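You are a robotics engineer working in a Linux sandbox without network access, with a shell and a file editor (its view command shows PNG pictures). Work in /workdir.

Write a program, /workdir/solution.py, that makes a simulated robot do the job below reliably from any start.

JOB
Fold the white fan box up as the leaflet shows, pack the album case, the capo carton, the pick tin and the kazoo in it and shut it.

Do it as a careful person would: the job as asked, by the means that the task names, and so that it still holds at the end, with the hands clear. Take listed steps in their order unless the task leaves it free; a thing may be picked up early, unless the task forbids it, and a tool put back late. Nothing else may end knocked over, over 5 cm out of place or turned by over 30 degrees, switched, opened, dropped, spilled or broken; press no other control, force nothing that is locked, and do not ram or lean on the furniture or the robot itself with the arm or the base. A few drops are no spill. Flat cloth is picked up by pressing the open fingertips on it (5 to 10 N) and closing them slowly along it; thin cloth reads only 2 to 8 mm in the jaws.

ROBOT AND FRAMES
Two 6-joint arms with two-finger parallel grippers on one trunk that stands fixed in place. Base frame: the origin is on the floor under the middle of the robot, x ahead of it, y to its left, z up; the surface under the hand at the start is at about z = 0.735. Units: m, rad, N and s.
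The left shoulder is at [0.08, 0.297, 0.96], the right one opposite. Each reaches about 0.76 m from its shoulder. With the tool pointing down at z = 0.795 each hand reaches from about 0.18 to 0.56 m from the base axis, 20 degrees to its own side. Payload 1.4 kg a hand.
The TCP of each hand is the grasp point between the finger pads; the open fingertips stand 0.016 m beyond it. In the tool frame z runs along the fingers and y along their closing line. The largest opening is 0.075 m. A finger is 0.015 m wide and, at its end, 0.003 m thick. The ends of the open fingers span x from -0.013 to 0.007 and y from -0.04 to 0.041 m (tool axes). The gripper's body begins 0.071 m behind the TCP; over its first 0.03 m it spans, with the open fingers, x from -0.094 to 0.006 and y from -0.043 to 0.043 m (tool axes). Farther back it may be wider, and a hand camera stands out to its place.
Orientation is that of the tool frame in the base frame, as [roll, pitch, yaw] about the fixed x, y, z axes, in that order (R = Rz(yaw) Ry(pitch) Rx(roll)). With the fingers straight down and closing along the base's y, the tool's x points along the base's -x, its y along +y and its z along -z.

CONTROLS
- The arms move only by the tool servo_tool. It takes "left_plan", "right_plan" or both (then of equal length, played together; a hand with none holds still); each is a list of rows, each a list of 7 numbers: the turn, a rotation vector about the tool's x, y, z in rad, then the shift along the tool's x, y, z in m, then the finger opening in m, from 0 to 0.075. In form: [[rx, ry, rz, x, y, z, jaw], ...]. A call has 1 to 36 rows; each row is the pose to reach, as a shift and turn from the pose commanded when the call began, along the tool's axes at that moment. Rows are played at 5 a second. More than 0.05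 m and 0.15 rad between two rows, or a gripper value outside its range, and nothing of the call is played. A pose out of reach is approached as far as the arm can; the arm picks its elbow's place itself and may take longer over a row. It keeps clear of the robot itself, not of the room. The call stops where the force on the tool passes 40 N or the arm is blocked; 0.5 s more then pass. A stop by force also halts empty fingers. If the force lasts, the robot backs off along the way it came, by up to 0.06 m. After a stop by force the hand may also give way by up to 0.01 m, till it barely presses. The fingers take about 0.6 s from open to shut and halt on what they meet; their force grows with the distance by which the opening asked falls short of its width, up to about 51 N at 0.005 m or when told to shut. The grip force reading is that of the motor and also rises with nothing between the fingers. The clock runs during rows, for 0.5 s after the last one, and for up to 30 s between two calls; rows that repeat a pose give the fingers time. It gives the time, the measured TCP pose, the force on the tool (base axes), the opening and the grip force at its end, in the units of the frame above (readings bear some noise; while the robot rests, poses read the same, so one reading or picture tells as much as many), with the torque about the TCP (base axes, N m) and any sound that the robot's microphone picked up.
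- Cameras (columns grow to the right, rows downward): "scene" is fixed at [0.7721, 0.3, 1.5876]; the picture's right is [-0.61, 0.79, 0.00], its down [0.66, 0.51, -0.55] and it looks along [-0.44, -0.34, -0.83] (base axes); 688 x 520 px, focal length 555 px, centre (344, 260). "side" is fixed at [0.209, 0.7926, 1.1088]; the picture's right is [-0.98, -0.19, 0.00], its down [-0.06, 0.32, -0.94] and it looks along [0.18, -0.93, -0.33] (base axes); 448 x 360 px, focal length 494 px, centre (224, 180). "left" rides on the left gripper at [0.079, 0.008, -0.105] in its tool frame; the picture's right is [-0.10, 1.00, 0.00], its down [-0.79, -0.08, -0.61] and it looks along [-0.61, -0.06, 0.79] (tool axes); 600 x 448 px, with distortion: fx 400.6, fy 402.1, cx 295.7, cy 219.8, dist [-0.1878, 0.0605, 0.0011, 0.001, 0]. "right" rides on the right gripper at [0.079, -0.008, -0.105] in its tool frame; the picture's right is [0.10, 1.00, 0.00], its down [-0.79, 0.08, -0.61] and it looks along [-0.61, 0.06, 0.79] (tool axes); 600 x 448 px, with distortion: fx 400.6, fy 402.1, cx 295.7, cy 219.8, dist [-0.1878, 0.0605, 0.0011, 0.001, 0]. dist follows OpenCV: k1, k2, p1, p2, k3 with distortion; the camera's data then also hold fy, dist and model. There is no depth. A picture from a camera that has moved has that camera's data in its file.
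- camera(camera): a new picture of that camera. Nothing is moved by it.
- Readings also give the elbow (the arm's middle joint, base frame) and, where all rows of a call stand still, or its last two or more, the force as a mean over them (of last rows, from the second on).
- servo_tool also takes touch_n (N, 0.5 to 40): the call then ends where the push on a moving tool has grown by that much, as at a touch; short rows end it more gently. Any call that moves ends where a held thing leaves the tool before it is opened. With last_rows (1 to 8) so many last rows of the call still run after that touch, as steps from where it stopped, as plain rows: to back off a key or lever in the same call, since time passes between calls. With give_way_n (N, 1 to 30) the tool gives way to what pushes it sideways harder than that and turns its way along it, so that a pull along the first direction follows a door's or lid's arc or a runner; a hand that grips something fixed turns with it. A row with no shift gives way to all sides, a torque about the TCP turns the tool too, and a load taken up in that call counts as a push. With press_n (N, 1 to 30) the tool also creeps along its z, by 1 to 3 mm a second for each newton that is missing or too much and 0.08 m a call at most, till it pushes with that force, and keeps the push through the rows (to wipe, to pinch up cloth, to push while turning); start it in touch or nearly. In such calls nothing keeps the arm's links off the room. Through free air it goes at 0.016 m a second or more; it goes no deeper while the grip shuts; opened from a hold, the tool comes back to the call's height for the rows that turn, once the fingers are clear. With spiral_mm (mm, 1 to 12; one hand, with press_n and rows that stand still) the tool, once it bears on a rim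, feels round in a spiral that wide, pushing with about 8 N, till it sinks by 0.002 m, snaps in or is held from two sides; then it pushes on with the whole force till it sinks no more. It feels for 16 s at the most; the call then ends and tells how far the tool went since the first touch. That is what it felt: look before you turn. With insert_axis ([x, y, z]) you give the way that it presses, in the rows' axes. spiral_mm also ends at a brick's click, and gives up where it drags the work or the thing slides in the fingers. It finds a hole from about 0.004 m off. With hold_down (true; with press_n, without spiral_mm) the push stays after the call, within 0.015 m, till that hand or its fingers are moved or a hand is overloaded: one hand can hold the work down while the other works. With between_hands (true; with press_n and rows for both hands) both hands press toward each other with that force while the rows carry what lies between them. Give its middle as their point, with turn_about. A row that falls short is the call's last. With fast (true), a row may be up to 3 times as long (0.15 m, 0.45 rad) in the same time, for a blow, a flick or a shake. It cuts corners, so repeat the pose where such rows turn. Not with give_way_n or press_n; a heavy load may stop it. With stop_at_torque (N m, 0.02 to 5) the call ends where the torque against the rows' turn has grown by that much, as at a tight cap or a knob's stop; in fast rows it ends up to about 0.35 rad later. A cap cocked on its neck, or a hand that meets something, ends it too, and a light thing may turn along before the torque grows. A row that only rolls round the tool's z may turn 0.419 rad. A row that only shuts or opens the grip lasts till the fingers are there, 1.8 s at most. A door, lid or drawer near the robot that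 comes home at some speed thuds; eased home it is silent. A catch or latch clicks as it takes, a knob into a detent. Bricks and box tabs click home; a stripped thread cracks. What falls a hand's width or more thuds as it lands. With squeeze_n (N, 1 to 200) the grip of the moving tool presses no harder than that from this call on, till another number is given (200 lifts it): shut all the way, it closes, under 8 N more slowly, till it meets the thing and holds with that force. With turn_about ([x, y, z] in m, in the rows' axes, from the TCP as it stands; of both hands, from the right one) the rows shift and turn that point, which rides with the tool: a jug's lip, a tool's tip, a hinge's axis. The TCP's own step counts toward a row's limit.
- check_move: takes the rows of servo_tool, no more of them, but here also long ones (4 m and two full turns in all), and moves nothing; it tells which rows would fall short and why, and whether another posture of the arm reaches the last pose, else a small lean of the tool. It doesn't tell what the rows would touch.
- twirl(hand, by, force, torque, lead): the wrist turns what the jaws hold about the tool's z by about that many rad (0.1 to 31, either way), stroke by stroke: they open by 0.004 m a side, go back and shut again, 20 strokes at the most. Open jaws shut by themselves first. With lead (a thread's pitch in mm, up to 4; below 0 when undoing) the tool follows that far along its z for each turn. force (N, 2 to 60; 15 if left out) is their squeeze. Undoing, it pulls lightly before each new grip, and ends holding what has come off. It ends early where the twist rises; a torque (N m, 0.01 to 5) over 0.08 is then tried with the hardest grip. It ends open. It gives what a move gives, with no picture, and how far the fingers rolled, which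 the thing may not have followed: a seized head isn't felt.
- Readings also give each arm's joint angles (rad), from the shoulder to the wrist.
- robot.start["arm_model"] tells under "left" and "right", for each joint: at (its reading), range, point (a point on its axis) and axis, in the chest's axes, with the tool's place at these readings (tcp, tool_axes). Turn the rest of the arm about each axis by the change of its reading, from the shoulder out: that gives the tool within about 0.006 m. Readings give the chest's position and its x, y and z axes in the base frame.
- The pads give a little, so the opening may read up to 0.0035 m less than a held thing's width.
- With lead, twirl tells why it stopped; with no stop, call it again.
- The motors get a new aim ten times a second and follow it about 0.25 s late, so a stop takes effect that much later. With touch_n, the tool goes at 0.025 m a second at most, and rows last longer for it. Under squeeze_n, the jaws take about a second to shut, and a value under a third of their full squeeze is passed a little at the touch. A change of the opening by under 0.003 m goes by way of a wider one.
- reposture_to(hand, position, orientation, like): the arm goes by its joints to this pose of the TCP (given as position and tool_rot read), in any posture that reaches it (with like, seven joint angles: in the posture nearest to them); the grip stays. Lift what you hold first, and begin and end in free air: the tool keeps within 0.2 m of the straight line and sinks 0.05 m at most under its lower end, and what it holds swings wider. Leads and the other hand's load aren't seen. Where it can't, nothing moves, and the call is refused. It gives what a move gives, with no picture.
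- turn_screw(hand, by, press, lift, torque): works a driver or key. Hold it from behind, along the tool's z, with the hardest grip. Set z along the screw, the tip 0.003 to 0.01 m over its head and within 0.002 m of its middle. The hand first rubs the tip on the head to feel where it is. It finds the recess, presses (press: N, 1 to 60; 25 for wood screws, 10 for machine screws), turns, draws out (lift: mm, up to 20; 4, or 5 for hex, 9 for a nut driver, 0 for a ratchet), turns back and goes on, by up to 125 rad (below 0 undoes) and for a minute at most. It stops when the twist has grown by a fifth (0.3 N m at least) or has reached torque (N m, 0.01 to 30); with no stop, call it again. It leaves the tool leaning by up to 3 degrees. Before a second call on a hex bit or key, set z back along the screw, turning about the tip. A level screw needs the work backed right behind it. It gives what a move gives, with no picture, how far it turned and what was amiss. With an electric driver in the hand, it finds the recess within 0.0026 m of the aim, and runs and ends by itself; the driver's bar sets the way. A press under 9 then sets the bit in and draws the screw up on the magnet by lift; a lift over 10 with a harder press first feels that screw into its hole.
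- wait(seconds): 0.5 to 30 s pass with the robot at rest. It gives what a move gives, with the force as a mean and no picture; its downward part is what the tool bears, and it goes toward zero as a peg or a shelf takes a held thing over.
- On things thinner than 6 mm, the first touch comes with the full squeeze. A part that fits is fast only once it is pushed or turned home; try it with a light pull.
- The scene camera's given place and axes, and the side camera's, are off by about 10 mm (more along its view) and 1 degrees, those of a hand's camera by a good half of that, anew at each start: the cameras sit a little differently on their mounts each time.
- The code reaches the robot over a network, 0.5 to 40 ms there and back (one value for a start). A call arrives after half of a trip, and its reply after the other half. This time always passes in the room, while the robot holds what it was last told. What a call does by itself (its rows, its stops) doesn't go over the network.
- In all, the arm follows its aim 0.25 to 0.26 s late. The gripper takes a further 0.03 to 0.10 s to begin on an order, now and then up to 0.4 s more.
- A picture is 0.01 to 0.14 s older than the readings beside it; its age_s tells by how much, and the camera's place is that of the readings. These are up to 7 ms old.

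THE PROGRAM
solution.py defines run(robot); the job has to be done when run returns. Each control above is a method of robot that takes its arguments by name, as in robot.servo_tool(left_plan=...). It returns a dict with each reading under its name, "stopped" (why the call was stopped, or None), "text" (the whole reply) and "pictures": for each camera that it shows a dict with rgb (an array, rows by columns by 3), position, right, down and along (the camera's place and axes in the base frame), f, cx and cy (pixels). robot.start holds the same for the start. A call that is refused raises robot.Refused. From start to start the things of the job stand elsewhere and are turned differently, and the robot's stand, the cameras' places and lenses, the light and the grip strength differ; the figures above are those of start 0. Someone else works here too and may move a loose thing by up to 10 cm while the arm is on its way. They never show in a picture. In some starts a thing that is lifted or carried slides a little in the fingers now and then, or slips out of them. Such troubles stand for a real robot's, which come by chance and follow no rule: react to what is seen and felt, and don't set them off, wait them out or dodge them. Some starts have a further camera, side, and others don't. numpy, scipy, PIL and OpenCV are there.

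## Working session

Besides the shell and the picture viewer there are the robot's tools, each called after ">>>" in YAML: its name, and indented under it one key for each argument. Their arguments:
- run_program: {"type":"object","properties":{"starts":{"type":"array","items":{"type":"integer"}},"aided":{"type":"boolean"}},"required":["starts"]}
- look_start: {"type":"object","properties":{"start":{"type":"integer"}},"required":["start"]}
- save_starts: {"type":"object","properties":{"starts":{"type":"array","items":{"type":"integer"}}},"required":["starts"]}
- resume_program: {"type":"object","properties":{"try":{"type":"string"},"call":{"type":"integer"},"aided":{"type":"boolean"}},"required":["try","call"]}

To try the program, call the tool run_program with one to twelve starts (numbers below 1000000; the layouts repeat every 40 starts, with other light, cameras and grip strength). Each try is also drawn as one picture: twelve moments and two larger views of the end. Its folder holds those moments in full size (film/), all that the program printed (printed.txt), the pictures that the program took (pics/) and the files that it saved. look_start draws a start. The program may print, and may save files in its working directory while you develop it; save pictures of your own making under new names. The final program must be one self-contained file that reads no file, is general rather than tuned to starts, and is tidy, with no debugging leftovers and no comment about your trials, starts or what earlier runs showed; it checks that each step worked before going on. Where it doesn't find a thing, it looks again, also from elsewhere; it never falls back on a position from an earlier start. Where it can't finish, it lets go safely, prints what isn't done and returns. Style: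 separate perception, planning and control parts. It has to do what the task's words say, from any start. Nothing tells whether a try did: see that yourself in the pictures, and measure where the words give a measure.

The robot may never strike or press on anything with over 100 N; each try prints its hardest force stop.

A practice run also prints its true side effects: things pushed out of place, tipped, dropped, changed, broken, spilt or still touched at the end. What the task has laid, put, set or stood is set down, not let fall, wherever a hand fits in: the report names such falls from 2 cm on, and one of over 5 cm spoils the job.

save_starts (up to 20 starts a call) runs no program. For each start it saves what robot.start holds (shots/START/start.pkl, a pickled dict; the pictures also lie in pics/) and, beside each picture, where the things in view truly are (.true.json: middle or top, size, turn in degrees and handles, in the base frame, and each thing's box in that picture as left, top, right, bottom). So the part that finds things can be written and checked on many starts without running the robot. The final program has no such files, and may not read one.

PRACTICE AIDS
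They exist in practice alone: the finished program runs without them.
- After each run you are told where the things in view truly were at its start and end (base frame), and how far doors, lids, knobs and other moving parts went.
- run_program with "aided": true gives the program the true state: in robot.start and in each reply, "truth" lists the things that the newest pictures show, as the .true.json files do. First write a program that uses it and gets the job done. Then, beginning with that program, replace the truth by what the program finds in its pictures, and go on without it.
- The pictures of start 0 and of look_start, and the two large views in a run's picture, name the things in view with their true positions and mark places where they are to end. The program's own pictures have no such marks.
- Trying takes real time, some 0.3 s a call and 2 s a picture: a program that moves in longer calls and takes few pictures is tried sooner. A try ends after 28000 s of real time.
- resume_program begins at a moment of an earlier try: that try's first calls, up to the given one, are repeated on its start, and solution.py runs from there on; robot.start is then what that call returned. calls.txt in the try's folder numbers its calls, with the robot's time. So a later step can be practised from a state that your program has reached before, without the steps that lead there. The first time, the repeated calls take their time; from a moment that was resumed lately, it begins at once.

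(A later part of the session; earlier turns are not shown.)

>>> run_program:
  starts: [0,1,2]
  aided: true

```text
start 0: the program ran to its end; ended at 808 s after 392 calls; force stops 0; side effects: none; picture: runs/063_start0/film.png
truly, at the start (base frame, m): white fan box middle [0.335, -0.064, 0.736], turned -172.0 degrees; album case middle [0.357, 0.255, 0.754], turned -84.0 degrees; white fan box inside top [0.335, -0.066, 0.738], turned -172.0 degrees; capo carton middle [0.432, 0.265, 0.755], turned -81.0 degrees; pick tin middle [0.279, 0.245, 0.753], turned -87.0 degrees; kazoo middle [0.501, 0.274, 0.756], turned -86.0 degrees; white fan box right side middle [0.218, -0.081, 0.736], turned to 0.0 degrees (shut 90.0, open 0.0); white fan box front wall middle [0.32, 0.043, 0.736], turned to -0.0 degrees (shut 90.0, open 0.0); white fan box right front ear middle [0.203, 0.026, 0.736], turned to -0.0 degrees (shut 90.0, open 0.0); white fan box wall top middle [0.316, 0.073, 0.736], turned to -0.0 degrees (shut 90.0, open 0.0); white fan box inner wall middle [0.312, 0.102, 0.736], turned to 0.0 degrees (shut 90.0, open 0.0); white fan box right back ear middle [0.233, -0.187, 0.736], turned to 0.0 degrees (shut 90.0, open 0.0); white fan box back wall middle [0.35, -0.171, 0.736], turned to -0.0 degrees (shut 90.0, open 0.0); white fan box left side middle [0.452, -0.048, 0.736], turned to 0.0 degrees (shut 90.0, open 0.0); white fan box left front ear middle [0.437, 0.059, 0.736], turned to -0.0 degrees (shut 90.0, open 0.0); goods board middle [0.39, 0.259, 0.739], turned -82.0 degrees
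truly, at the end (base frame, m): white fan box middle [0.455, -0.133, 0.736], turned -170.0 degrees; album case middle [0.357, 0.255, 0.754], turned -84.0 degrees; white fan box inside top [0.455, -0.135, 0.738], turned -170.0 degrees; capo carton middle [0.432, 0.265, 0.755], turned -81.0 degrees; pick tin middle [0.279, 0.245, 0.753], turned -87.0 degrees; kazoo middle [0.501, 0.274, 0.756], turned -86.0 degrees; white fan box right lid wing middle [0.387, -0.363, 0.737], turned to 0.1 degrees (shut 90.0, open 0.0); goods board middle [0.39, 0.259, 0.739], turned -82.0 degrees; white fan box right back ear middle [0.401, -0.226, 0.769], turned to 82.7 degrees (shut 90.0, open 0.0); white fan box lid middle [0.492, -0.341, 0.736], turned to -0.0 degrees (shut 90.0, open 0.0); white fan box right side middle [0.359, -0.15, 0.762], turned to 77.0 degrees (shut 90.0, open 0.0); white fan box lid flap middle [0.509, -0.438, 0.737], turned to 0.1 degrees (shut 90.0, open 0.0); white fan box back wall middle [0.474, -0.24, 0.736], turned to 0.0 degrees (shut 90.0, open 0.0); white fan box left back ear middle [0.537, -0.201, 0.769], turned to 83.8 degrees (shut 90.0, open 0.0); white fan box right front ear middle [0.373, -0.064, 0.769], turned to 80.8 degrees (shut 90.0, open 0.0); white fan box left lid wing middle [0.598, -0.326, 0.737], turned to 0.7 degrees (shut 90.0, open 0.0)
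truly, parts that move: white fan box right side turns from 90 (shut) to 0 (open) degrees: 0 at the start, 0 to 129.5 on the way, 77 at the end; white fan box front wall turns from 90 (shut) to 0 (open) degrees: -0 at the start, -0.3 to 90.5 on the way, 49.5 at the end; white fan box right front ear turns from 90 (shut) to 0 (open) degrees: -0 at the start, -0 to 138.6 on the way, 80.8 at the end; white fan box wall top turns from 90 (shut) to 0 (open) degrees: -0 at the start, -0.1 to 73.3 on the way, 41.9 at the end; white fan box inner wall turns from 90 (shut) to 0 (open) degrees: 0 at the start, 0 to 36.6 on the way, 19.1 at the end; white fan box right back ear turns from 90 (shut) to 0 (open) degrees: 0 at the start, -0.3 to 141.2 on the way, 82.7 at the end; white fan box back wall turns from 90 (shut) to 0 (open) degrees: -0 at the start, -0.6 to 0.5 on the way, 0 at the end; white fan box left side turns from 90 (shut) to 0 (open) degrees: 0 at the start, 0 to 131 on the way, 77.2 at the end
 nfe=86/81
 [245] l+r LOST box [ 425 -144    7] e[-1.7 -1.   0.8] 
 [248] sc+l+r LOST box [ 425 -144    7] e[-1.7 -1.   0.8] 
 [253] sc LOST box [ 421 -145    8] e[-5.7 -2.   1.8] 
 [257] r box [ 425 -143    7] e[-1.6  0.2  0.9] 
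 [261] l+r LOST box [ 425 -143    7] e[-1.6  0.2  0.9] 
 [264] sc+l+r box [ 427 -139    7] e[-0.   4.3  1.3] IW=-10/19 nfe=81/81
 [267] l LOST box [ 427 -139    7] e[-4.   1.3  1.3] NS=90/92 nfe=81/89
 [269] sc+l LOST box [ 427 -139    7] e[-4.   1.3  1.3] 
 [274] sc LOST box [ 429 -143    8] e[-5.  -1.7  1.3] NS=90/77
 [278] r box [ 432 -141    8] e[-1.9 -0.2  1. ] NS=77/77
 [282] l+r LOST box [ 432 -141    8] e[-1.9 -0.2  1. ] 
 [285] sc+l+r box [ 434 -137    8] e[0.1 4.  1.4] IW=-15/19
 [288] l LOST box [ 434 -137    8] e[-4.9  1.   0.4] NS=90/92
 [290] sc+l LOST box [ 434 -137    8] e[-4.9  1.   0.4] 
 [295] sc LOST box [ 442 -138    8] e[1.1 1.  0.4] NS=90/77
 [299] r box [ 439 -139    9] e[-1.7  0.3  1.3] NS=85/77
 [303] l+r LOST box [ 439 -139    9] e[-1.7  0.3  1.3] 
 [306] sc+l+r LOST box [ 439 -139    9] e[-1.7  0.3  1.3] 
 [311] sc LOST box [ 441 -137    8] e[0.3 2.3 0.3] 
 [315] r box [ 441 -138    9] e[-0.5  0.6  1.3] NS=77/77
 [319] l+r LOST box [ 441 -138    9] e[-0.5  0.6  1.3] 
 [322] sc+l+r LOST box [ 441 -138    9] e[-0.5  0.6  1.3] 
 [327] sc LOST box [ 434 -139   10] e[-7.5 -0.4  2.3] 
 [331] r box [ 440 -139    9] e[-0.7  0.1  1.3] 
 [335] l+r LOST box [ 440 -139    9] e[-0.7  0.1  1.3] 
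 [338] sc+l+r LOST box [ 440 -139    9] e[-0.7  0.1  1.3] 
 [343] sc LOST box [ 433 -140   10] e[-7.7 -0.9  2.3] 
 [347] r box [ 440 -138    9] e[-0.8  0.5  1.4] IW=-18/19
  interrupted: the box doesn't lie where the hands can work on it
 [354] l+r LOST box [ 439 -140    9] e[-1.7 -1.2  1.2] 
 [357] sc+l+r box [ 441 -134   10] e[0.4 4.7 2.2] IW=-10/19
 [360] l LOST box [ 441 -134   10] e[-5.6  1.7  0.2] NS=90/92
 [362] sc+l LOST box [ 441 -134   10] e[-5.6  1.7  0.2] 
 [367] sc LOST box [ 443 -135   11] e[-6.6 -1.3  1.2] NS=90/77
 [371] r box [ 448 -134   11] e[-1.8  0.3  1. ] NS=77/77
 [375] l+r LOST box [ 448 -134   11] e[-1.8  0.3  1. ] 
 [378] sc+l+r box [ 450 -130   12] e[-0.5  4.5  1.5] 
 [381] l LOST box [ 450 -130   12] e[-3.5  3.5  1.5] NS=90/92
 [383] sc+l LOST box [ 450 -130   12] e[-3.5  3.5  1.5] 
 [388] sc LOST box [ 449 -134   12] e[-6.5 -0.5  1.5] NS=90/77
 [392] r box [ 453 -133   11] e[-1.5  0.4  1. ] nfe=90/81
EXC Unfinished("the step with the inner wall didn't succeed") ['step:67', 'insist:230']
end @ 392

start 1: the program ran to its end; ended at 545 s after 245 calls; force stops 0; side effects: none; picture: runs/063_start1/film.png
truly, at the start (base frame, m): white fan box middle [0.456, -0.089, 0.736], turned -164.0 degrees; album case middle [0.408, 0.248, 0.754], turned -84.0 degrees; white fan box inside top [0.456, -0.09, 0.738], turned -164.0 degrees; capo carton middle [0.483, 0.257, 0.755], turned -81.0 degrees; pick tin middle [0.33, 0.238, 0.753], turned -87.0 degrees; kazoo middle [0.553, 0.265, 0.756], turned -87.0 degrees; white fan box right front ear middle [0.312, -0.018, 0.736], turned to -0.0 degrees (shut 90.0, open 0.0); white fan box right side middle [0.342, -0.122, 0.736], turned to 0.0 degrees (shut 90.0, open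 0.0); white fan box front wall middle [0.426, 0.015, 0.736], turned to -0.0 degrees (shut 90.0, open 0.0); white fan box wall top middle [0.417, 0.044, 0.736], turned to -0.0 degrees (shut 90.0, open 0.0); white fan box inner wall middle [0.409, 0.072, 0.736], turned to -0.0 degrees (shut 90.0, open 0.0); white fan box right back ear middle [0.373, -0.225, 0.736], turned to 0.0 degrees (shut 90.0, open 0.0); goods board middle [0.441, 0.252, 0.739], turned -83.0 degrees; white fan box back wall middle [0.486, -0.193, 0.736], turned to -0.0 degrees (shut 90.0, open 0.0); white fan box left front ear middle [0.539, 0.048, 0.736], turned to -0.0 degrees (shut 90.0, open 0.0); white fan box left side middle [0.569, -0.055, 0.736], turned to 0.0 degrees (shut 90.0, open 0.0)
truly, at the end (base frame, m): white fan box middle [0.487, -0.088, 0.737], turned -162.0 degrees; album case middle [0.408, 0.248, 0.754], turned -84.0 degrees; white fan box inside top [0.487, -0.089, 0.738], turned -162.0 degrees; capo carton middle [0.483, 0.257, 0.755], turned -81.0 degrees; pick tin middle [0.33, 0.238, 0.753], turned -87.0 degrees; kazoo middle [0.553, 0.265, 0.756], turned -87.0 degrees; white fan box right back ear middle [0.446, -0.186, 0.769], turned to 83.4 degrees (shut 90.0, open 0.0); white fan box right side middle [0.394, -0.117, 0.763], turned to 77.3 degrees (shut 90.0, open 0.0); white fan box inner wall middle [0.457, 0.006, 0.801], turned to 29.0 degrees (shut 90.0, open 0.0); white fan box wall top middle [0.451, 0.024, 0.779], turned to 56.9 degrees (shut 90.0, open 0.0); white fan box back wall middle [0.52, -0.191, 0.737], turned to -0.3 degrees (shut 90.0, open 0.0); white fan box right front ear middle [0.396, -0.03, 0.769], turned to 81.0 degrees (shut 90.0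, open 0.0); white fan box left back ear middle [0.575, -0.145, 0.768], turned to 84.6 degrees (shut 90.0, open 0.0); white fan box front wall middle [0.457, 0.007, 0.756], turned to 47.1 degrees (shut 90.0, open 0.0); goods board middle [0.441, 0.252, 0.739], turned -83.0 degrees; white fan box left front ear middle [0.525, 0.013, 0.767], turned to 78.6 degrees (shut 90.0, open 0.0)
truly, parts that move: white fan box right front ear turns from 90 (shut) to 0 (open) degrees: -0 at the start, -0.3 to 140.4 on the way, 81 at the end; white fan box right side turns from 90 (shut) to 0 (open) degrees: 0 at the start, 0 to 129.9 on the way, 77.3 at the end; white fan box front wall turns from 90 (shut) to 0 (open) degrees: -0 at the start, -0.7 to 90.5 on the way, 47.1 at the end; white fan box wall top turns from 90 (shut) to 0 (open) degrees: -0 at the start, -0.1 to 99.1 on the way, 56.9 at the end; white fan box inner wall turns from 90 (shut) to 0 (open) degrees: -0 at the start, -0.1 to 47.4 on the way, 29 at the end; white fan box right back ear turns from 90 (shut) to 0 (open) degrees: 0 at the start, -0.2 to 142.1 on the way, 83.4 at the end; white fan box back wall turns from 90 (shut) to 0 (open) degrees: -0 at the start, -0.8 to 1.9 on the way, -0.3 at the end; white fan box left front ear turns from 90 (shut) to 0 (open) degrees: -0 at the start, -3 to 129.8 on the way, 78.6 at the end
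95.    0.]
   Lifter-r(f1 l0)
 [67] r box [ 415 -194   -1] e[-2.9 -6.6 -0.3] NS=13/12
 [75] r box [ 417 -193   -1] e[-2.6 -5.8 -0.4] NS=27/27
 [79] r box [ 421 -193   -2] e[-3.1 -6.4 -0.7] NS=37/37
   Bender-r(f1 l-10)
 [87] r box [ 421 -193   -2] e[-3.8 -5.1 -0.8] NS=77/77
near back ear @87 t257
   Sweeper-r(y-90 12 0) Presser-l(y-2 5 -35)
 [98] r+l box [ 425 -198   -1] e[-3.1 -7.7 -1. ] NS=70/69 nbe=84/84
far back ear @98 t281
   Sweeper-r(y1 12 12) Presser-l(y-2 5 -35)
 [108] r+l box [ 421 -198   -2] e[-3.2 -7.6 -0.2] FS=76/75 fbe=85/85
far front ear @108 t304
  carry to [ 445. -120.   20.]
   Sweeper-l(y-0 0 -24) Presser-r(y1 5 20)
 [126] l+r box [ 445 -123   20] e[-2.9 -7.5 -0.3] ffe=84/76
near front ear @126 t350
   Sweeper-r(y90 0 12) Presser-l(y-2 5 -35)
 [137] r+l box [ 444 -124   19] e[-4.7 -9.5 -0.7] NS=76/76 nfe=82/81
front wall @137 t375
   Scooper-l(f-1 l18) WallHolder-r(f-1 l33)
 [150] l+r box [ 445 -135   17] e[-2.7 -9.3 -0.6] FW=47/47
inner wall @150 t400
 [153] l+r box [ 445 -135   17] e[-2.7 -9.3 -0.6] ffe=80/76
   Roller-l(f-1 l18) WallHolder-r(f-1 l33)
 [156] l LOST box [ 445 -135   17] e[ -7.7 -10.3  -0.6] NS=90/92 nfe=82/88
 [158] sc+l box [ 451 -133   17] e[-1.9 -8.5 -0.5] 
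  [162] ['roll_inner_wall:137'] stopped in row 17 (left hand): the arm was blocked; the commanded pose is now the measured one
  interrupted: stopped in row 17 (left hand): the arm was blocked; the comm
 [167] sc+l+r box [ 463 -123   19] e[-2.5 -7.8 -0.8] WT=25/41 IW=34/3 FS=81/81 NS=77/77
   Roller-l(f-1 l26) WallHolder-r(f-1 l40)
 [174] l LOST box [ 463 -123   19] e[-18.4 -12.6   0.2] NS=90/91
 [176] sc+l box [ 478 -118   18] e[-2.5 -7.8 -0.6] WT=21/41 IW=26/3
  [180] ['roll_inner_wall:137'] stopped in row 17 (left hand): the arm was blocked; the commanded pose is now the measured one
  interrupted: stopped in row 17 (left hand): the arm was blocked; the comm
 [185] sc+l+r box [484 -96  17] e[-2.8 -7.9 -0.8] WT=19/57 IW=25/29 NS=77/77
   Roller-l(f-1 l18) WallHolder-r(f-1 l33)
  interrupted: the near wall isn't between the fingers
  interrupted: the near wall isn't between the fingers
 [209] l+r box [485 -95  17] e[-2.2 -7.4 -0.9] WT=22/57 IW=22/29
  interrupted: the near wall isn't between the fingers
  interrupted: the near wall isn't between the fingers
  interrupted: the near wall isn't between the fingers
  interrupted: the near wall isn't between the fingers
EXC Unfinished("the step with the inner wall didn't succeed") ['step:67', 'insist:230']
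end @ 245

start 2: the program ran to its end; ended at 89 s after 46 calls; force stops 0; side effects: none; picture: runs/063_start2/film.png
truly, at the start (base frame, m): white fan box middle [0.492, -0.147, 0.736], turned -147.0 degrees; album case middle [0.506, 0.22, 0.754], turned -91.0 degrees; white fan box inside top [0.493, -0.148, 0.738], turned -147.0 degrees; capo carton middle [0.582, 0.22, 0.755], turned -88.0 degrees; pick tin middle [0.428, 0.22, 0.753], turned -95.0 degrees; kazoo middle [0.652, 0.22, 0.756], turned -94.0 degrees; white fan box right front ear middle [0.334, -0.122, 0.736], turned to -0.0 degrees (shut 90.0, open 0.0); white fan box inner wall middle [0.4, -0.007, 0.736], turned to -0.0 degrees (shut 90.0, open 0.0); white fan box wall top middle [0.416, -0.031, 0.736], turned to -0.0 degrees (shut 90.0, open 0.0); white fan box front wall middle [0.433, -0.056, 0.736], turned to -0.0 degrees (shut 90.0, open 0.0); white fan box right side middle [0.393, -0.212, 0.736], turned to 0.0 degrees (shut 90.0, open 0.0); goods board middle [0.54, 0.22, 0.739], turned -90.0 degrees; white fan box left front ear middle [0.532, 0.008, 0.736], turned to -0.0 degrees (shut 90.0, open 0.0); white fan box right back ear middle [0.453, -0.301, 0.736], turned to 0.0 degrees (shut 90.0, open 0.0); white fan box left side middle [0.591, -0.082, 0.736], turned to 0.0 degrees (shut 90.0, open 0.0); white fan box back wall middle [0.552, -0.237, 0.736], turned to -0.0 degrees (shut 90.0, open 0.0)
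truly, at the end (base frame, m): white fan box middle [0.435, -0.078, 0.736], turned -155.0 degrees; album case middle [0.506, 0.22, 0.754], turned -91.0 degrees; white fan box inside top [0.436, -0.08, 0.738], turned -155.0 degrees; capo carton middle [0.582, 0.22, 0.755], turned -88.0 degrees; pick tin middle [0.428, 0.22, 0.753], turned -95.0 degrees; kazoo middle [0.652, 0.22, 0.756], turned -94.0 degrees; white fan box right lid wing middle [0.428, -0.318, 0.737], turned to 0.1 degrees (shut 90.0, open 0.0); white fan box right back ear middle [0.374, -0.225, 0.737], turned to 0.1 degrees (shut 90.0, open 0.0); white fan box right side middle [0.328, -0.128, 0.737], turned to 0.1 degrees (shut 90.0, open 0.0); white fan box lid middle [0.524, -0.269, 0.737], turned to -0.0 degrees (shut 90.0, open 0.0); white fan box lid flap middle [0.566, -0.359, 0.736], turned to 0.0 degrees (shut 90.0, open 0.0); white fan box back wall middle [0.481, -0.176, 0.737], turned to 0.0 degrees (shut 90.0, open 0.0); goods board middle [0.54, 0.22, 0.739], turned -90.0 degrees; white fan box inner wall middle [0.364, 0.074, 0.737], turned to -0.0 degrees (shut 90.0, open 0.0); white fan box wall top middle [0.377, 0.047, 0.737], turned to -0.0 degrees (shut 90.0, open 0.0); white fan box right front ear middle [0.283, -0.03, 0.737], turned to -0.0 degrees (shut 90.0, open 0.0)
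truly, parts that move: white fan box right front ear turns from 90 (shut) to 0 (open) degrees: -0 at the start, -0 to -0 on the way, -0 at the end; white fan box inner wall turns from 90 (shut) to 0 (open) degrees: -0 at the start, -0 to -0 on the way, -0 at the end; white fan box wall top turns from 90 (shut) to 0 (open) degrees: -0 at the start, -0 to -0 on the way, -0 at the end; white fan box front wall turns from 90 (shut) to 0 (open) degrees: -0 at the start, -0 to 0.1 on the way, 0.1 at the end; white fan box right side turns from 90 (shut) to 0 (open) degrees: 0 at the start, 0 to 0.1 on the way, 0.1 at the end; white fan box left front ear turns from 90 (shut) to 0 (open) degrees: -0 at the start, -0 to -0 on the way, -0 at the end; white fan box right back ear turns from 90 (shut) to 0 (open) degrees: 0 at the start, 0 to 0.1 on the way, 0.1 at the end; white fan box left side turns from 90 (shut) to 0 (open) degrees: 0 at the start, 0 to 0.4 on the way, 0.4 at the end
 [3] sc box [ 523 -140   32] e[30.6  6.6 -0.6] 
 [5] r box [ 495 -144   33] e[3.1 2.9 0.3] 
 [9] r box [ 489 -146   33] e[-2.5  1.1  0.4] 
near wall @25 t43
  carry to [470. -95. -30.]
 [31] r LOST box [477 -96 -29] e[ 42.2 -17.6 -54.2] 
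 [33] sc+r LOST box [477 -96 -29] e[ 42.2 -17.6 -54.2] 
 [37] si LOST box [371 -58 -64] e[-63.8  20.4 -89.2] 
 [43] l LOST box [371 -55 -64] e[-63.8  23.4 -89.2] 
EXC Unfinished("the box can't be found") ['step:67', 'insist:225', 'tried:65', 'stand_panel_up:78', 'make_room:239', 'carried:70', 'carry:226', 'look:131', 'find_box:151']
end @ 46
```

```bash
cd /workdir; cat src/e_vision.py
```

```text
from b_arm import *
from c_box import *
# ======================================================================================================================
# Perception: pictures and edges
# ======================================================================================================================


def tool_reading(reply, hand):
    return pose(Rotation.from_euler("xyz", reply[hand + "_tool_rot"]).as_matrix(),
                1000 * np.array(reply[hand + "_position"]))


class View:
    """One picture with its lens, its camera's nominal pose and the arms' readings."""

    def __init__(self, camera, picture, readings):
        self.camera = camera
        self.rgb = np.asarray(picture["rgb"], np.uint8)
        self.height, self.width = self.rgb.shape[:2]
        self.focal = np.array([picture["f"], picture.get("fy", picture["f"])], float)
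        self.centre = np.array([picture["cx"], picture["cy"]], float) - 0.5
        self.distortion = np.array(picture.get("dist", np.zeros(5)), float)
        left, _, right = np.linalg.svd(np.column_stack([picture["right"], picture["down"], picture["along"]]))
        self.nominal = pose(left @ right, 1000 * np.array(picture["position"]))
        self.tools = {hand: tool_reading(readings, hand) for hand in HANDS}
        self.joints = {hand: joints_for(hand, self.tools[hand]) for hand in HANDS}
        self.openings = {hand: 1000 * readings[hand + "_width"] for hand in HANDS}
        colour = cv2.GaussianBlur(self.rgb.astype(np.float32), (0, 0), 0.7) + 6
        self.light = (colour[..., 1] + colour[..., 2]) / 2
        self.level = cv2.blur(cv2.dilate(self.light, np.ones((9, 9))), (5, 5)) + 15
        self.blueness = cv2.GaussianBlur((colour[..., 2] - colour[..., 0]) / self.level, (0, 0), 0.6)

    def pixels(self, points):
        """Where points given in the camera's frame show."""
        depth = np.maximum(points[..., 2], 1e-3)
        x, y = points[..., 0] / depth, points[..., 1] / depth
        if self.distortion.any():
            k1, k2, p1, p2, k3 = self.distortion
            radius = np.minimum(x * x + y * y, 2.0)
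            scale = 1 + radius * (k1 + radius * (k2 + radius * k3))
            x, y = (x * scale + 2 * p1 * x * y + p2 * (radius + 2 * x * x),
                    y * scale + 2 * p2 * x * y + p1 * (radius + 2 * y * y))
        return np.stack([x, y], -1) * self.focal + self.centre

    def inside(self, pixels, border=4):
        return ((pixels > border) & (pixels < [self.width - 1 - border, self.height - 1 - border])).all(-1)

    def read(self, image, pixels):
        """The image's values at a grid of pixels."""
        pixels = pixels.astype(np.float32)
        return cv2.remap(image, pixels[..., 0], pixels[..., 1], cv2.INTER_LINEAR, borderMode=cv2.BORDER_REPLICATE)


BRIGHT_INSIDE, ANY_STEP, DARK_INSIDE = 1, 0, -1


@dataclass
class Edges:
    """Points on a model's edges as one camera should see them."""
    points: np.ndarray     # in the base frame
    pixels: np.ndarray
    normals: np.ndarray    # outward, in the picture
    gains: np.ndarray      # pixels along the normal for each mm that the point moves along the base axes
    kinds: np.ndarray
    weights: np.ndarray
    owners: np.ndarray     # the part that each belongs to

    def __len__(self):
        return len(self.points)

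    def only(self, keep):
        return Edges(*(values[keep] for values in vars(self).values()))


def project_edges(view, eye, points, outwards, tangents, kinds, lines, owners, spacing):
    """Edge points seen from the camera pose eye. One straight line counts as a few measurements at the most."""
    axes = eye[:3, :3]
    local = (points - eye[:3, 3]) @ axes
    pixels = view.pixels(local)
    slopes = np.stack([view.pixels(local + axis) - pixels for axis in axes], -1)
    along = np.einsum("nij,nj->ni", slopes, tangents)
    scale = np.linalg.norm(along, axis=1) + 1e-9
    normals = np.column_stack([along[:, 1], -along[:, 0]]) / scale[:, None]
    normals *= np.sign(np.einsum("ni,nij,nj->n", normals, slopes, outwards) + 1e-12)[:, None]
    keep = view.inside(pixels) & (local[:, 2] > 30)
    spans = scale * spacing * keep
    totals = np.bincount(lines, spans)[lines] + 1e-9
    weights = spans / totals * 4 * np.tanh(totals / 60)
    gains = np.einsum("ni,nij->nj", normals, slopes)
    return Edges(points, pixels, normals, gains, kinds, weights, owners).only(keep)


def edge_profiles(view, edges, reach, open_pixels=None):
    """How much each edge point's picture looks like its edge, from -reach to reach pixels along the normal.

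    Returns the strength of the step there and its likeness from 0 to 1.
    """
    offsets = np.arange(-reach - 1, reach + 2)
    grid = edges.pixels[:, None] + offsets[:, None] * edges.normals[:, None]
    tangents = 2 * edges.normals[:, None, ::-1] * [1, -1]
    lights = [view.read(view.light, grid + side * tangents) for side in (-1, 0, 1)]
    light = sum(lights) / 3
    blue = sum(view.read(view.blueness, grid + side * tangents) for side in (-1, 0, 1)) / 3
    level = view.read(view.level, grid[:, 1:-1])
    step = (light[:, :-2] - light[:, 2:]) / level
    kinds = edges.kinds[:, None]
    step = np.where(kinds == ANY_STEP, np.abs(step), np.maximum(step * kinds, 0))
    tint = np.maximum(blue[:, :-2] - blue[:, 2:], 0) * (kinds != DARK_INSIDE)
    strength = np.hypot(step, np.where(step > 0.2, 0, 1.3 * tint))
    strength = np.maximum(strength - 0.7 * np.abs(lights[0] - lights[2])[:, 1:-1] / level, 0)
    strength *= view.inside(grid[:, 1:-1], 1)
    if open_pixels is not None:
        strength *= view.read(open_pixels, grid[:, 1:-1])
    peaks = strength >= maximum_filter1d(strength, 3, axis=1)
    return strength, peaks * strength ** 2 / (strength ** 2 + 0.05 ** 2)


def nearest_steps(strength, likeness, tolerance):
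    """For each profile, the offset in pixels of the best step near its middle and that step's likeness."""
    reach = strength.shape[1] // 2
    offsets = np.arange(-reach, reach + 1)
    best = np.clip((likeness * np.exp(-0.5 * (offsets / tolerance) ** 2)).argmax(1), 1, 2 * reach - 1)
    rows = np.arange(len(best))
    before, peak, after = (strength[rows, best + k] for k in (-1, 0, 1))
    return offsets[best] + np.clip((before - after) / np.minimum(2 * (before - 2 * peak + after), -1e-6), -0.5, 0.5), \
        likeness[rows, best]


def best_deviation(likeness, weights, start, gains, random):
    """The deviation, in units of a standard normal prior, that lays most edge points on steps of their profiles.

    Edge point i lands at start[i] + gains[i] @ deviation pixels from the middle of its profile.
    """
    _, spreads, directions = np.linalg.svd(gains * np.sqrt(weights / weights.sum())[:, None], full_matrices=False)
    count = max(1, int((spreads > 0.25).sum()))
    spreads, directions = spreads[:count], directions[:count]
    gains = (gains @ directions.T).astype(np.float32)
    middle = (start + likeness.shape[1] // 2).astype(np.float32)
    rows = np.arange(len(likeness)) * likeness.shape[1]
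    swarm = random.standard_normal((2500, count)) * 1.2
    swarm[0] = 0
    blur = max(spreads[0] / 4, 1.5)
    while True:
        smooth = gaussian_filter1d(maximum_filter1d(likeness, 2 * int(blur / 2) + 1, axis=1), blur * 0.6, axis=1)
        smooth = smooth * (1.0 + 0.5 / blur) - 0.7 * gaussian_filter1d(smooth, 4 * blur, axis=1)
        smooth[:, [0, -1]] = 0
        for _ in range(2):
            places = np.clip(swarm.astype(np.float32) @ gains.T + middle + 0.5, 0, likeness.shape[1] - 1).astype(int)
            scores = 2 * smooth.ravel()[places + rows] @ weights - 0.5 * (swarm ** 2).sum(1)
            best = swarm[np.argsort(-scores)[:40]]
            jitter = random.standard_normal((760, count)) * np.minimum(0.8, blur / spreads)
            swarm = np.vstack([best, np.tile(best, (19, 1)) + jitter * (random.random(jitter.shape) < 0.5)])
        if blur <= 1.5:
            return best[0] @ directions
        blur = max(blur * 0.6, 1.5)


# ======================================================================================================================
# Perception: where the box is and how the arms and cameras truly stand
# ======================================================================================================================

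SPACING = 4.0
SAG = np.radians([0.0, 0.07, 0.12, 0.6, 0.6, 0.0])      # rad for each N m of the arm's own weight
SLACK = np.radians([0.1, 0.1, 0.15, 0.25, 0.25, 0.25])  # the part of the joints' error that changes with the posture


def panel_samples(panel):
    """Flat points and normals on a panel's edges, their line numbers and the fold that each lies on, if any."""
    points, normals, lines = outline_samples(panel.outline, SPACING)
    folds = np.array([dict(panel.creases).get(line, "") for line in lines], object)
    for number, hole in enumerate(panel.holes):
        more = outline_samples(np.array(hole), SPACING)
        points, normals = np.vstack([points, more[0]]), np.vstack([normals, more[1]])
        lines, folds = np.r_[lines, more[2] + 4 * (number + 1)], np.r_[folds, [""] * len(more[2])]
    return points, normals, lines, folds


PANEL_SAMPLES = {name: panel_samples(panel) for name, panel in PANELS.items()}
PANEL_NAMES = list(PANELS)


def card_on_rays(frames, eye, points):
    """Which sight lines meet card before their point, and which behind it."""
    before, behind = np.zeros((2, len(points)), bool)
    reach = np.linalg.norm(points - eye, axis=1)
    for name, frame in frames.items():
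        back = inverse(frame)
        start, ends = apply(back, eye), apply(back, points)
        with np.errstate(divide="ignore", invalid="ignore"):
            share = np.nan_to_num((CARD / 2 - start[2]) / (ends[:, 2] - start[2]), posinf=-1, neginf=-1)
        meets = (share > 0) & PANELS[name].covers(start + share[:, None] * (ends - start))
        before |= meets & ((1 - share) * reach > 0.5)
        behind |= meets & (share > 1)
    return before, behind


def box_edges(view, eye, box, folds, names=PANEL_NAMES):
    """The edges of the faces of the card that are turned to the camera."""
    frames = panel_frames(box, folds)
    parts = []
    for name in names:
        frame = frames[name]
        points, normals, lines, on_fold = PANEL_SAMPLES[name]
        local_eye = apply(inverse(frame), eye[:3, 3])
        bends = [abs(folds.get(fold, 0) + folds.get("base", 0) * (fold == "back wall")) if fold else 90
                 for fold in on_fold]
        points = points + Z * CARD * (local_eye[2] > CARD / 2)
        sight = local_eye - points
        sight /= np.linalg.norm(sight, axis=1)[:, None]
        keep = (np.array(bends) > 30) & (np.abs(sight[:, 2]) > 0.08)
        cut_shows = ((sight * normals).sum(1) > 0.3) & (on_fold == "") | (lines >= len(PANELS[name].outline))
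        number = PANEL_NAMES.index(name)
        parts.append([values[keep] for values in (
            apply(frame, points), normals @ frame[:3, :3].T, np.cross(normals, Z) @ frame[:3, :3].T, cut_shows,
            on_fold != "", lines + 20 * number, np.full(len(points), number))])
    points, outwards, tangents, cut_shows, folded, lines, owners = map(np.concatenate, zip(*parts))
    hidden, _ = card_on_rays(frames, eye[:3, 3], points - 0.5 * outwards)
    _, card_behind = card_on_rays(frames, eye[:3, 3], points + 1.2 * outwards)
    kinds = np.where(~cut_shows & (card_behind | folded), ANY_STEP, BRIGHT_INSIDE)
    trust = np.where(folded, np.where(card_behind, 0.15, 0.4), np.where(kinds == ANY_STEP, 0.6, 1.0))
    shown = ~hidden
    edges = project_edges(view, eye, points[shown], outwards[shown], tangents[shown], kinds[shown], lines[shown],
                          np.flatnonzero(shown), SPACING)
    return replace(edges, weights=edges.weights * trust[edges.owners], owners=owners[edges.owners])


class Belief:
    """A Kalman filter's mean and covariance, with named parts."""

    def __init__(self, spreads):
        sizes = np.cumsum([0] + [len(spread) for spread in spreads.values()])
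        self.parts = {name: slice(start, end) for name, start, end in zip(spreads, sizes, sizes[1:])}
        self.mean = np.zeros(sizes[-1])
        self.covariance = np.diag(np.concatenate(list(spreads.values())) ** 2.0)

    def __getitem__(self, name):
        return self.mean[self.parts[name]]

    def spread(self, name):
        return np.sqrt(np.diag(self.covariance)[self.parts[name]])

    def loosen(self, name, spread):
        part = self.parts[name]
        self.covariance[part, part] += np.diag(np.broadcast_to(spread, part.stop - part.start) ** 2.0)

    def fade(self, name, kept, spread):
        """Keeps only a share of what is known of a part whose own spread is given."""
        part = self.parts[name]
        self.mean[part] *= kept
        self.covariance[part] *= kept
        self.covariance[:, part] *= kept
        self.loosen(name, np.sqrt(1 - kept ** 2) * np.asarray(spread, float))

    def reset(self, name, value, spread):
        self.fade(name, 0.0, spread)
        self.mean[self.parts[name]] = value

    def copy(self):
        twin = Belief.__new__(Belief)
        twin.parts, twin.mean, twin.covariance = self.parts, self.mean.copy(), self.covariance.copy()
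        return twin

    def root(self):
        return np.linalg.cholesky(self.covariance + 1e-12 * np.eye(len(self.mean)))

    def updated(self, slopes, residuals, precisions):
        """The belief after measurements that are linear in the deviation from the mean."""
        root = self.root()
        gains = slopes @ root
        shrunk = np.linalg.inv(np.eye(len(root)) + gains.T @ (gains * precisions[:, None]))
        result = self.copy()
        result.mean += root @ shrunk @ gains.T @ (precisions * residuals)
        result.covariance = root @ (shrunk + shrunk.T) @ root.T / 2
        return result


def first_belief():
    degree = np.radians(1)
    spreads = {"box": [200.0, 200.0, 60.0]}
    spreads.update({name: [0.05] for name in PANELS})
    for hand in HANDS:
        spreads[hand + " joints"] = np.radians([1.5, 2.3, 3.0, 4.2, 2.6, 3.3])
        spreads[hand + " slack"] = SLACK
        spreads[hand] = [0.35 * degree] * 3 + [3.5, 3.5, 7.0]
    spreads["scene"] = spreads["side"] = [degree] * 3 + [10.0, 10.0, 18.0]
    belief = Belief(spreads)
    for hand in HANDS:
        # However large the joints' errors are, they leave the TCP within some mm in the middle of the arm's range.
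        middle = Posture(hand, joints_for(hand, pose(np.diag([-1, 1, -1]), (320, 230 * SIDE[hand], 790))))
        slopes = np.zeros((3, len(belief.mean)))
        slopes[:, belief.parts[hand + " joints"]] = middle.tool_motions().T[:3]
        belief = belief.updated(slopes, np.zeros(3), np.full(3, 1 / 5.0 ** 2))
    return belief


def joint_errors(belief, posture):
    """How far the joints truly stand from their readings, without a load."""
    sag = SAG * (posture.weight_torques() - [0, 7, 0, 0, 0, 0])
    return sag + belief[posture.hand + " joints"] + belief[posture.hand + " slack"]


def true_posture(belief, hand, readings):
    return Posture(hand, readings + joint_errors(belief, Posture(hand, readings)))


def readings_for(belief, posture):
    """The reverse of true_posture."""
    rough = Posture(posture.hand, posture.joints - joint_errors(belief, posture))
    return posture.joints - joint_errors(belief, rough)


def camera_pose(belief, view):
    error = belief[view.camera]
    nominal = view.nominal
    if view.camera in HANDS:
        mount = inverse(view.tools[view.camera]) @ nominal
        nominal = true_posture(belief, view.camera, view.joints[view.camera]).tool @ mount
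    return nominal @ pose(rotation(error[:3]), error[3:])


def box_frame(belief):
    return on_table(belief["box"])


def fold_angles(belief):
    return {name: float(belief[name][0]) for name in PANELS}


def turning_slope(edges, point, axis):
    """Pixels along each normal for a rad that the edges turn about an axis."""
    return np.cross(edges.points - point, edges.gains) @ axis


def camera_slopes(belief, view, edges, with_joints=True):
    """How the edges move in the picture with the errors of the camera's mount and of its arm."""
    eye = camera_pose(belief, view)
    slopes = np.zeros((len(edges), len(belief.mean)))
    slopes[:, belief.parts[view.camera]] = -np.hstack([turning_slope(edges, eye[:3, 3], eye[:3, :3]),
                                                       edges.gains @ eye[:3, :3]])
    if view.camera in HANDS and with_joints:
        arm = true_posture(belief, view.camera, view.joints[view.camera])
        joints = -np.column_stack([turning_slope(edges, place, axis) for place, axis in zip(arm.places, arm.axes)])
        slopes[:, belief.parts[view.camera + " joints"]] = slopes[:, belief.parts[view.camera + " slack"]] = joints
    return slopes


def box_slopes(belief, view, edges):
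    """How the box's edges move in the picture with every part of the belief."""
    box = box_frame(belief)
    slopes = camera_slopes(belief, view, edges)
    slopes[:, belief.parts["box"]] = np.column_stack(
        [edges.gains[:, :2], np.radians(turning_slope(edges, box[:3, 3], Z))])
    for name, frame in panel_frames(box, fold_angles(belief)).items():
        moved = np.array([name in lineage(owner) for owner in PANEL_NAMES])[edges.owners]
        slope = turning_slope(edges, apply(frame, PANELS[name].pivot), frame[:3, :3] @ PANELS[name].axis)
        slopes[:, belief.parts[name].start] = np.radians(slope) * moved
    return slopes


# The outline of an open finger as the hand's camera sees it: x, distance from the pad's plane, z.
FINGER_OUTLINE = np.array([(5.8, 14.6, -28), (5.8, 7.6, -11.3), (5.8, 2.8, 15.8), (5.8, 0.2, 15.8), (-7.7, 0.2, 16),
                           (-37, 0.2, -26.4)])


def finger_edges(belief, view):
    """The outlines of the camera's own fingers, and their slopes."""
    hand = view.camera
    tool = true_posture(belief, hand, view.joints[hand]).tool
    eye = camera_pose(belief, view)
    points, outwards, tangents, lines = [], [], [], []
    for sign in (-1, 1):
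        outline = apply(tool, (FINGER_OUTLINE + Y * view.openings[hand] / 2) * [1, sign, 1])
        for number, (start, end) in enumerate(zip(outline, outline[1:])):
            for share in np.linspace(0.15, 0.85, 12):
                point = start + share * (end - start)
                outward = unit(cross(end - start, point - eye[:3, 3]))
                points.append(point)
                outwards.append(outward * np.sign(outward @ (point - outline.mean(0))))
                tangents.append(unit(end - start))
                lines.append(number + 5 * (sign > 0))
    lines = np.array(lines)
    edges = project_edges(view, eye, np.array(points), np.array(outwards), np.array(tangents),
                          np.full(len(lines), DARK_INSIDE), lines, lines, 2.0)
    edges = replace(edges, weights=np.maximum(edges.weights, 0.2))
    return edges, camera_slopes(belief, view, edges, with_joints=False)


def hand_outline(opening):
    """Convex pieces of a gripper in the tool frame."""
    return [finger_points(opening, -1), finger_points(opening, 1), corners(*hand_blocks(opening)[0])]


def free_pixels(belief, view):
    """1 where no part of the robot stands in the picture, else 0."""
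    to_camera = inverse(camera_pose(belief, view))
    mask = np.ones((view.height, view.width), np.float32)
    pieces = [] if view.camera in HANDS else [corners(*MOUNTING_PLATE)]
    for hand in HANDS:
        links = true_posture(belief, hand, view.joints[hand]).links
        pieces += [apply(links["tool"], piece) for piece in hand_outline(view.openings[hand])]
        if hand != view.camera:
            pieces += [apply(links[link], corners(low, high)) for link, low, high in ARM_BLOCKS]
    for piece in pieces:
        local = apply(to_camera, piece)
        local = local[local[:, 2] > 20]
        if len(local) > 2:
            outline = np.clip(view.pixels(local), -3000, 3000).astype(np.int32)
            cv2.fillConvexPoly(mask, cv2.convexHull(outline), 0)
    rim = 21 if view.camera in HANDS else 11
    return cv2.erode(mask, np.ones((rim, rim)))


def unmasked(edges, view, free):
    return edges.only(view.read(free, edges.pixels[None])[0] > 0.99) if len(edges) else edges


def fit_edges(view, prior, start, model, free, random, search_rounds=2):
    """Fits a model to a picture. model(belief) gives its edges and their slopes.

    Returns the new belief, the edges at the end and how well each of them matched, from 0 to 1.
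    """
    belief = start.copy()
    root = prior.root()
    for _ in range(search_rounds):
        edges, slopes = model(belief)
        if len(edges) < 12:
            return prior, edges, np.zeros(len(edges))
        chosen = np.arange(0, len(edges), 1 + len(edges) // 320)
        few, gains = edges.only(chosen), slopes[chosen] @ root
        offset = slopes[chosen] @ (prior.mean - belief.mean)
        reach = int(np.clip(np.percentile(2.7 * np.linalg.norm(gains, axis=1) + np.abs(offset), 85), 8, 150))
        _, likeness = edge_profiles(view, few, reach, free)
        weights = few.weights * len(edges) / len(few)
        belief.mean = prior.mean + root @ best_deviation(likeness, weights, offset, gains, random)
    for tolerance in (4.0, 2.5, 1.5, 1.2, 1.0):
        edges, slopes = model(belief)
        if len(edges) < 12:
            return prior, edges, np.zeros(len(edges))
        offsets, likeness = nearest_steps(*edge_profiles(view, edges, 8, free), tolerance)
        noise = np.hypot(0.5, 0.35 * np.linalg.norm(edges.gains, axis=1))
        matched = likeness / (1 + (offsets / (tolerance * np.maximum(noise, 1))) ** 2) ** 2
        belief = prior.updated(slopes, offsets + slopes @ (belief.mean - prior.mean),
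                               edges.weights * matched / noise ** 2)
    return belief, edges, matched
```

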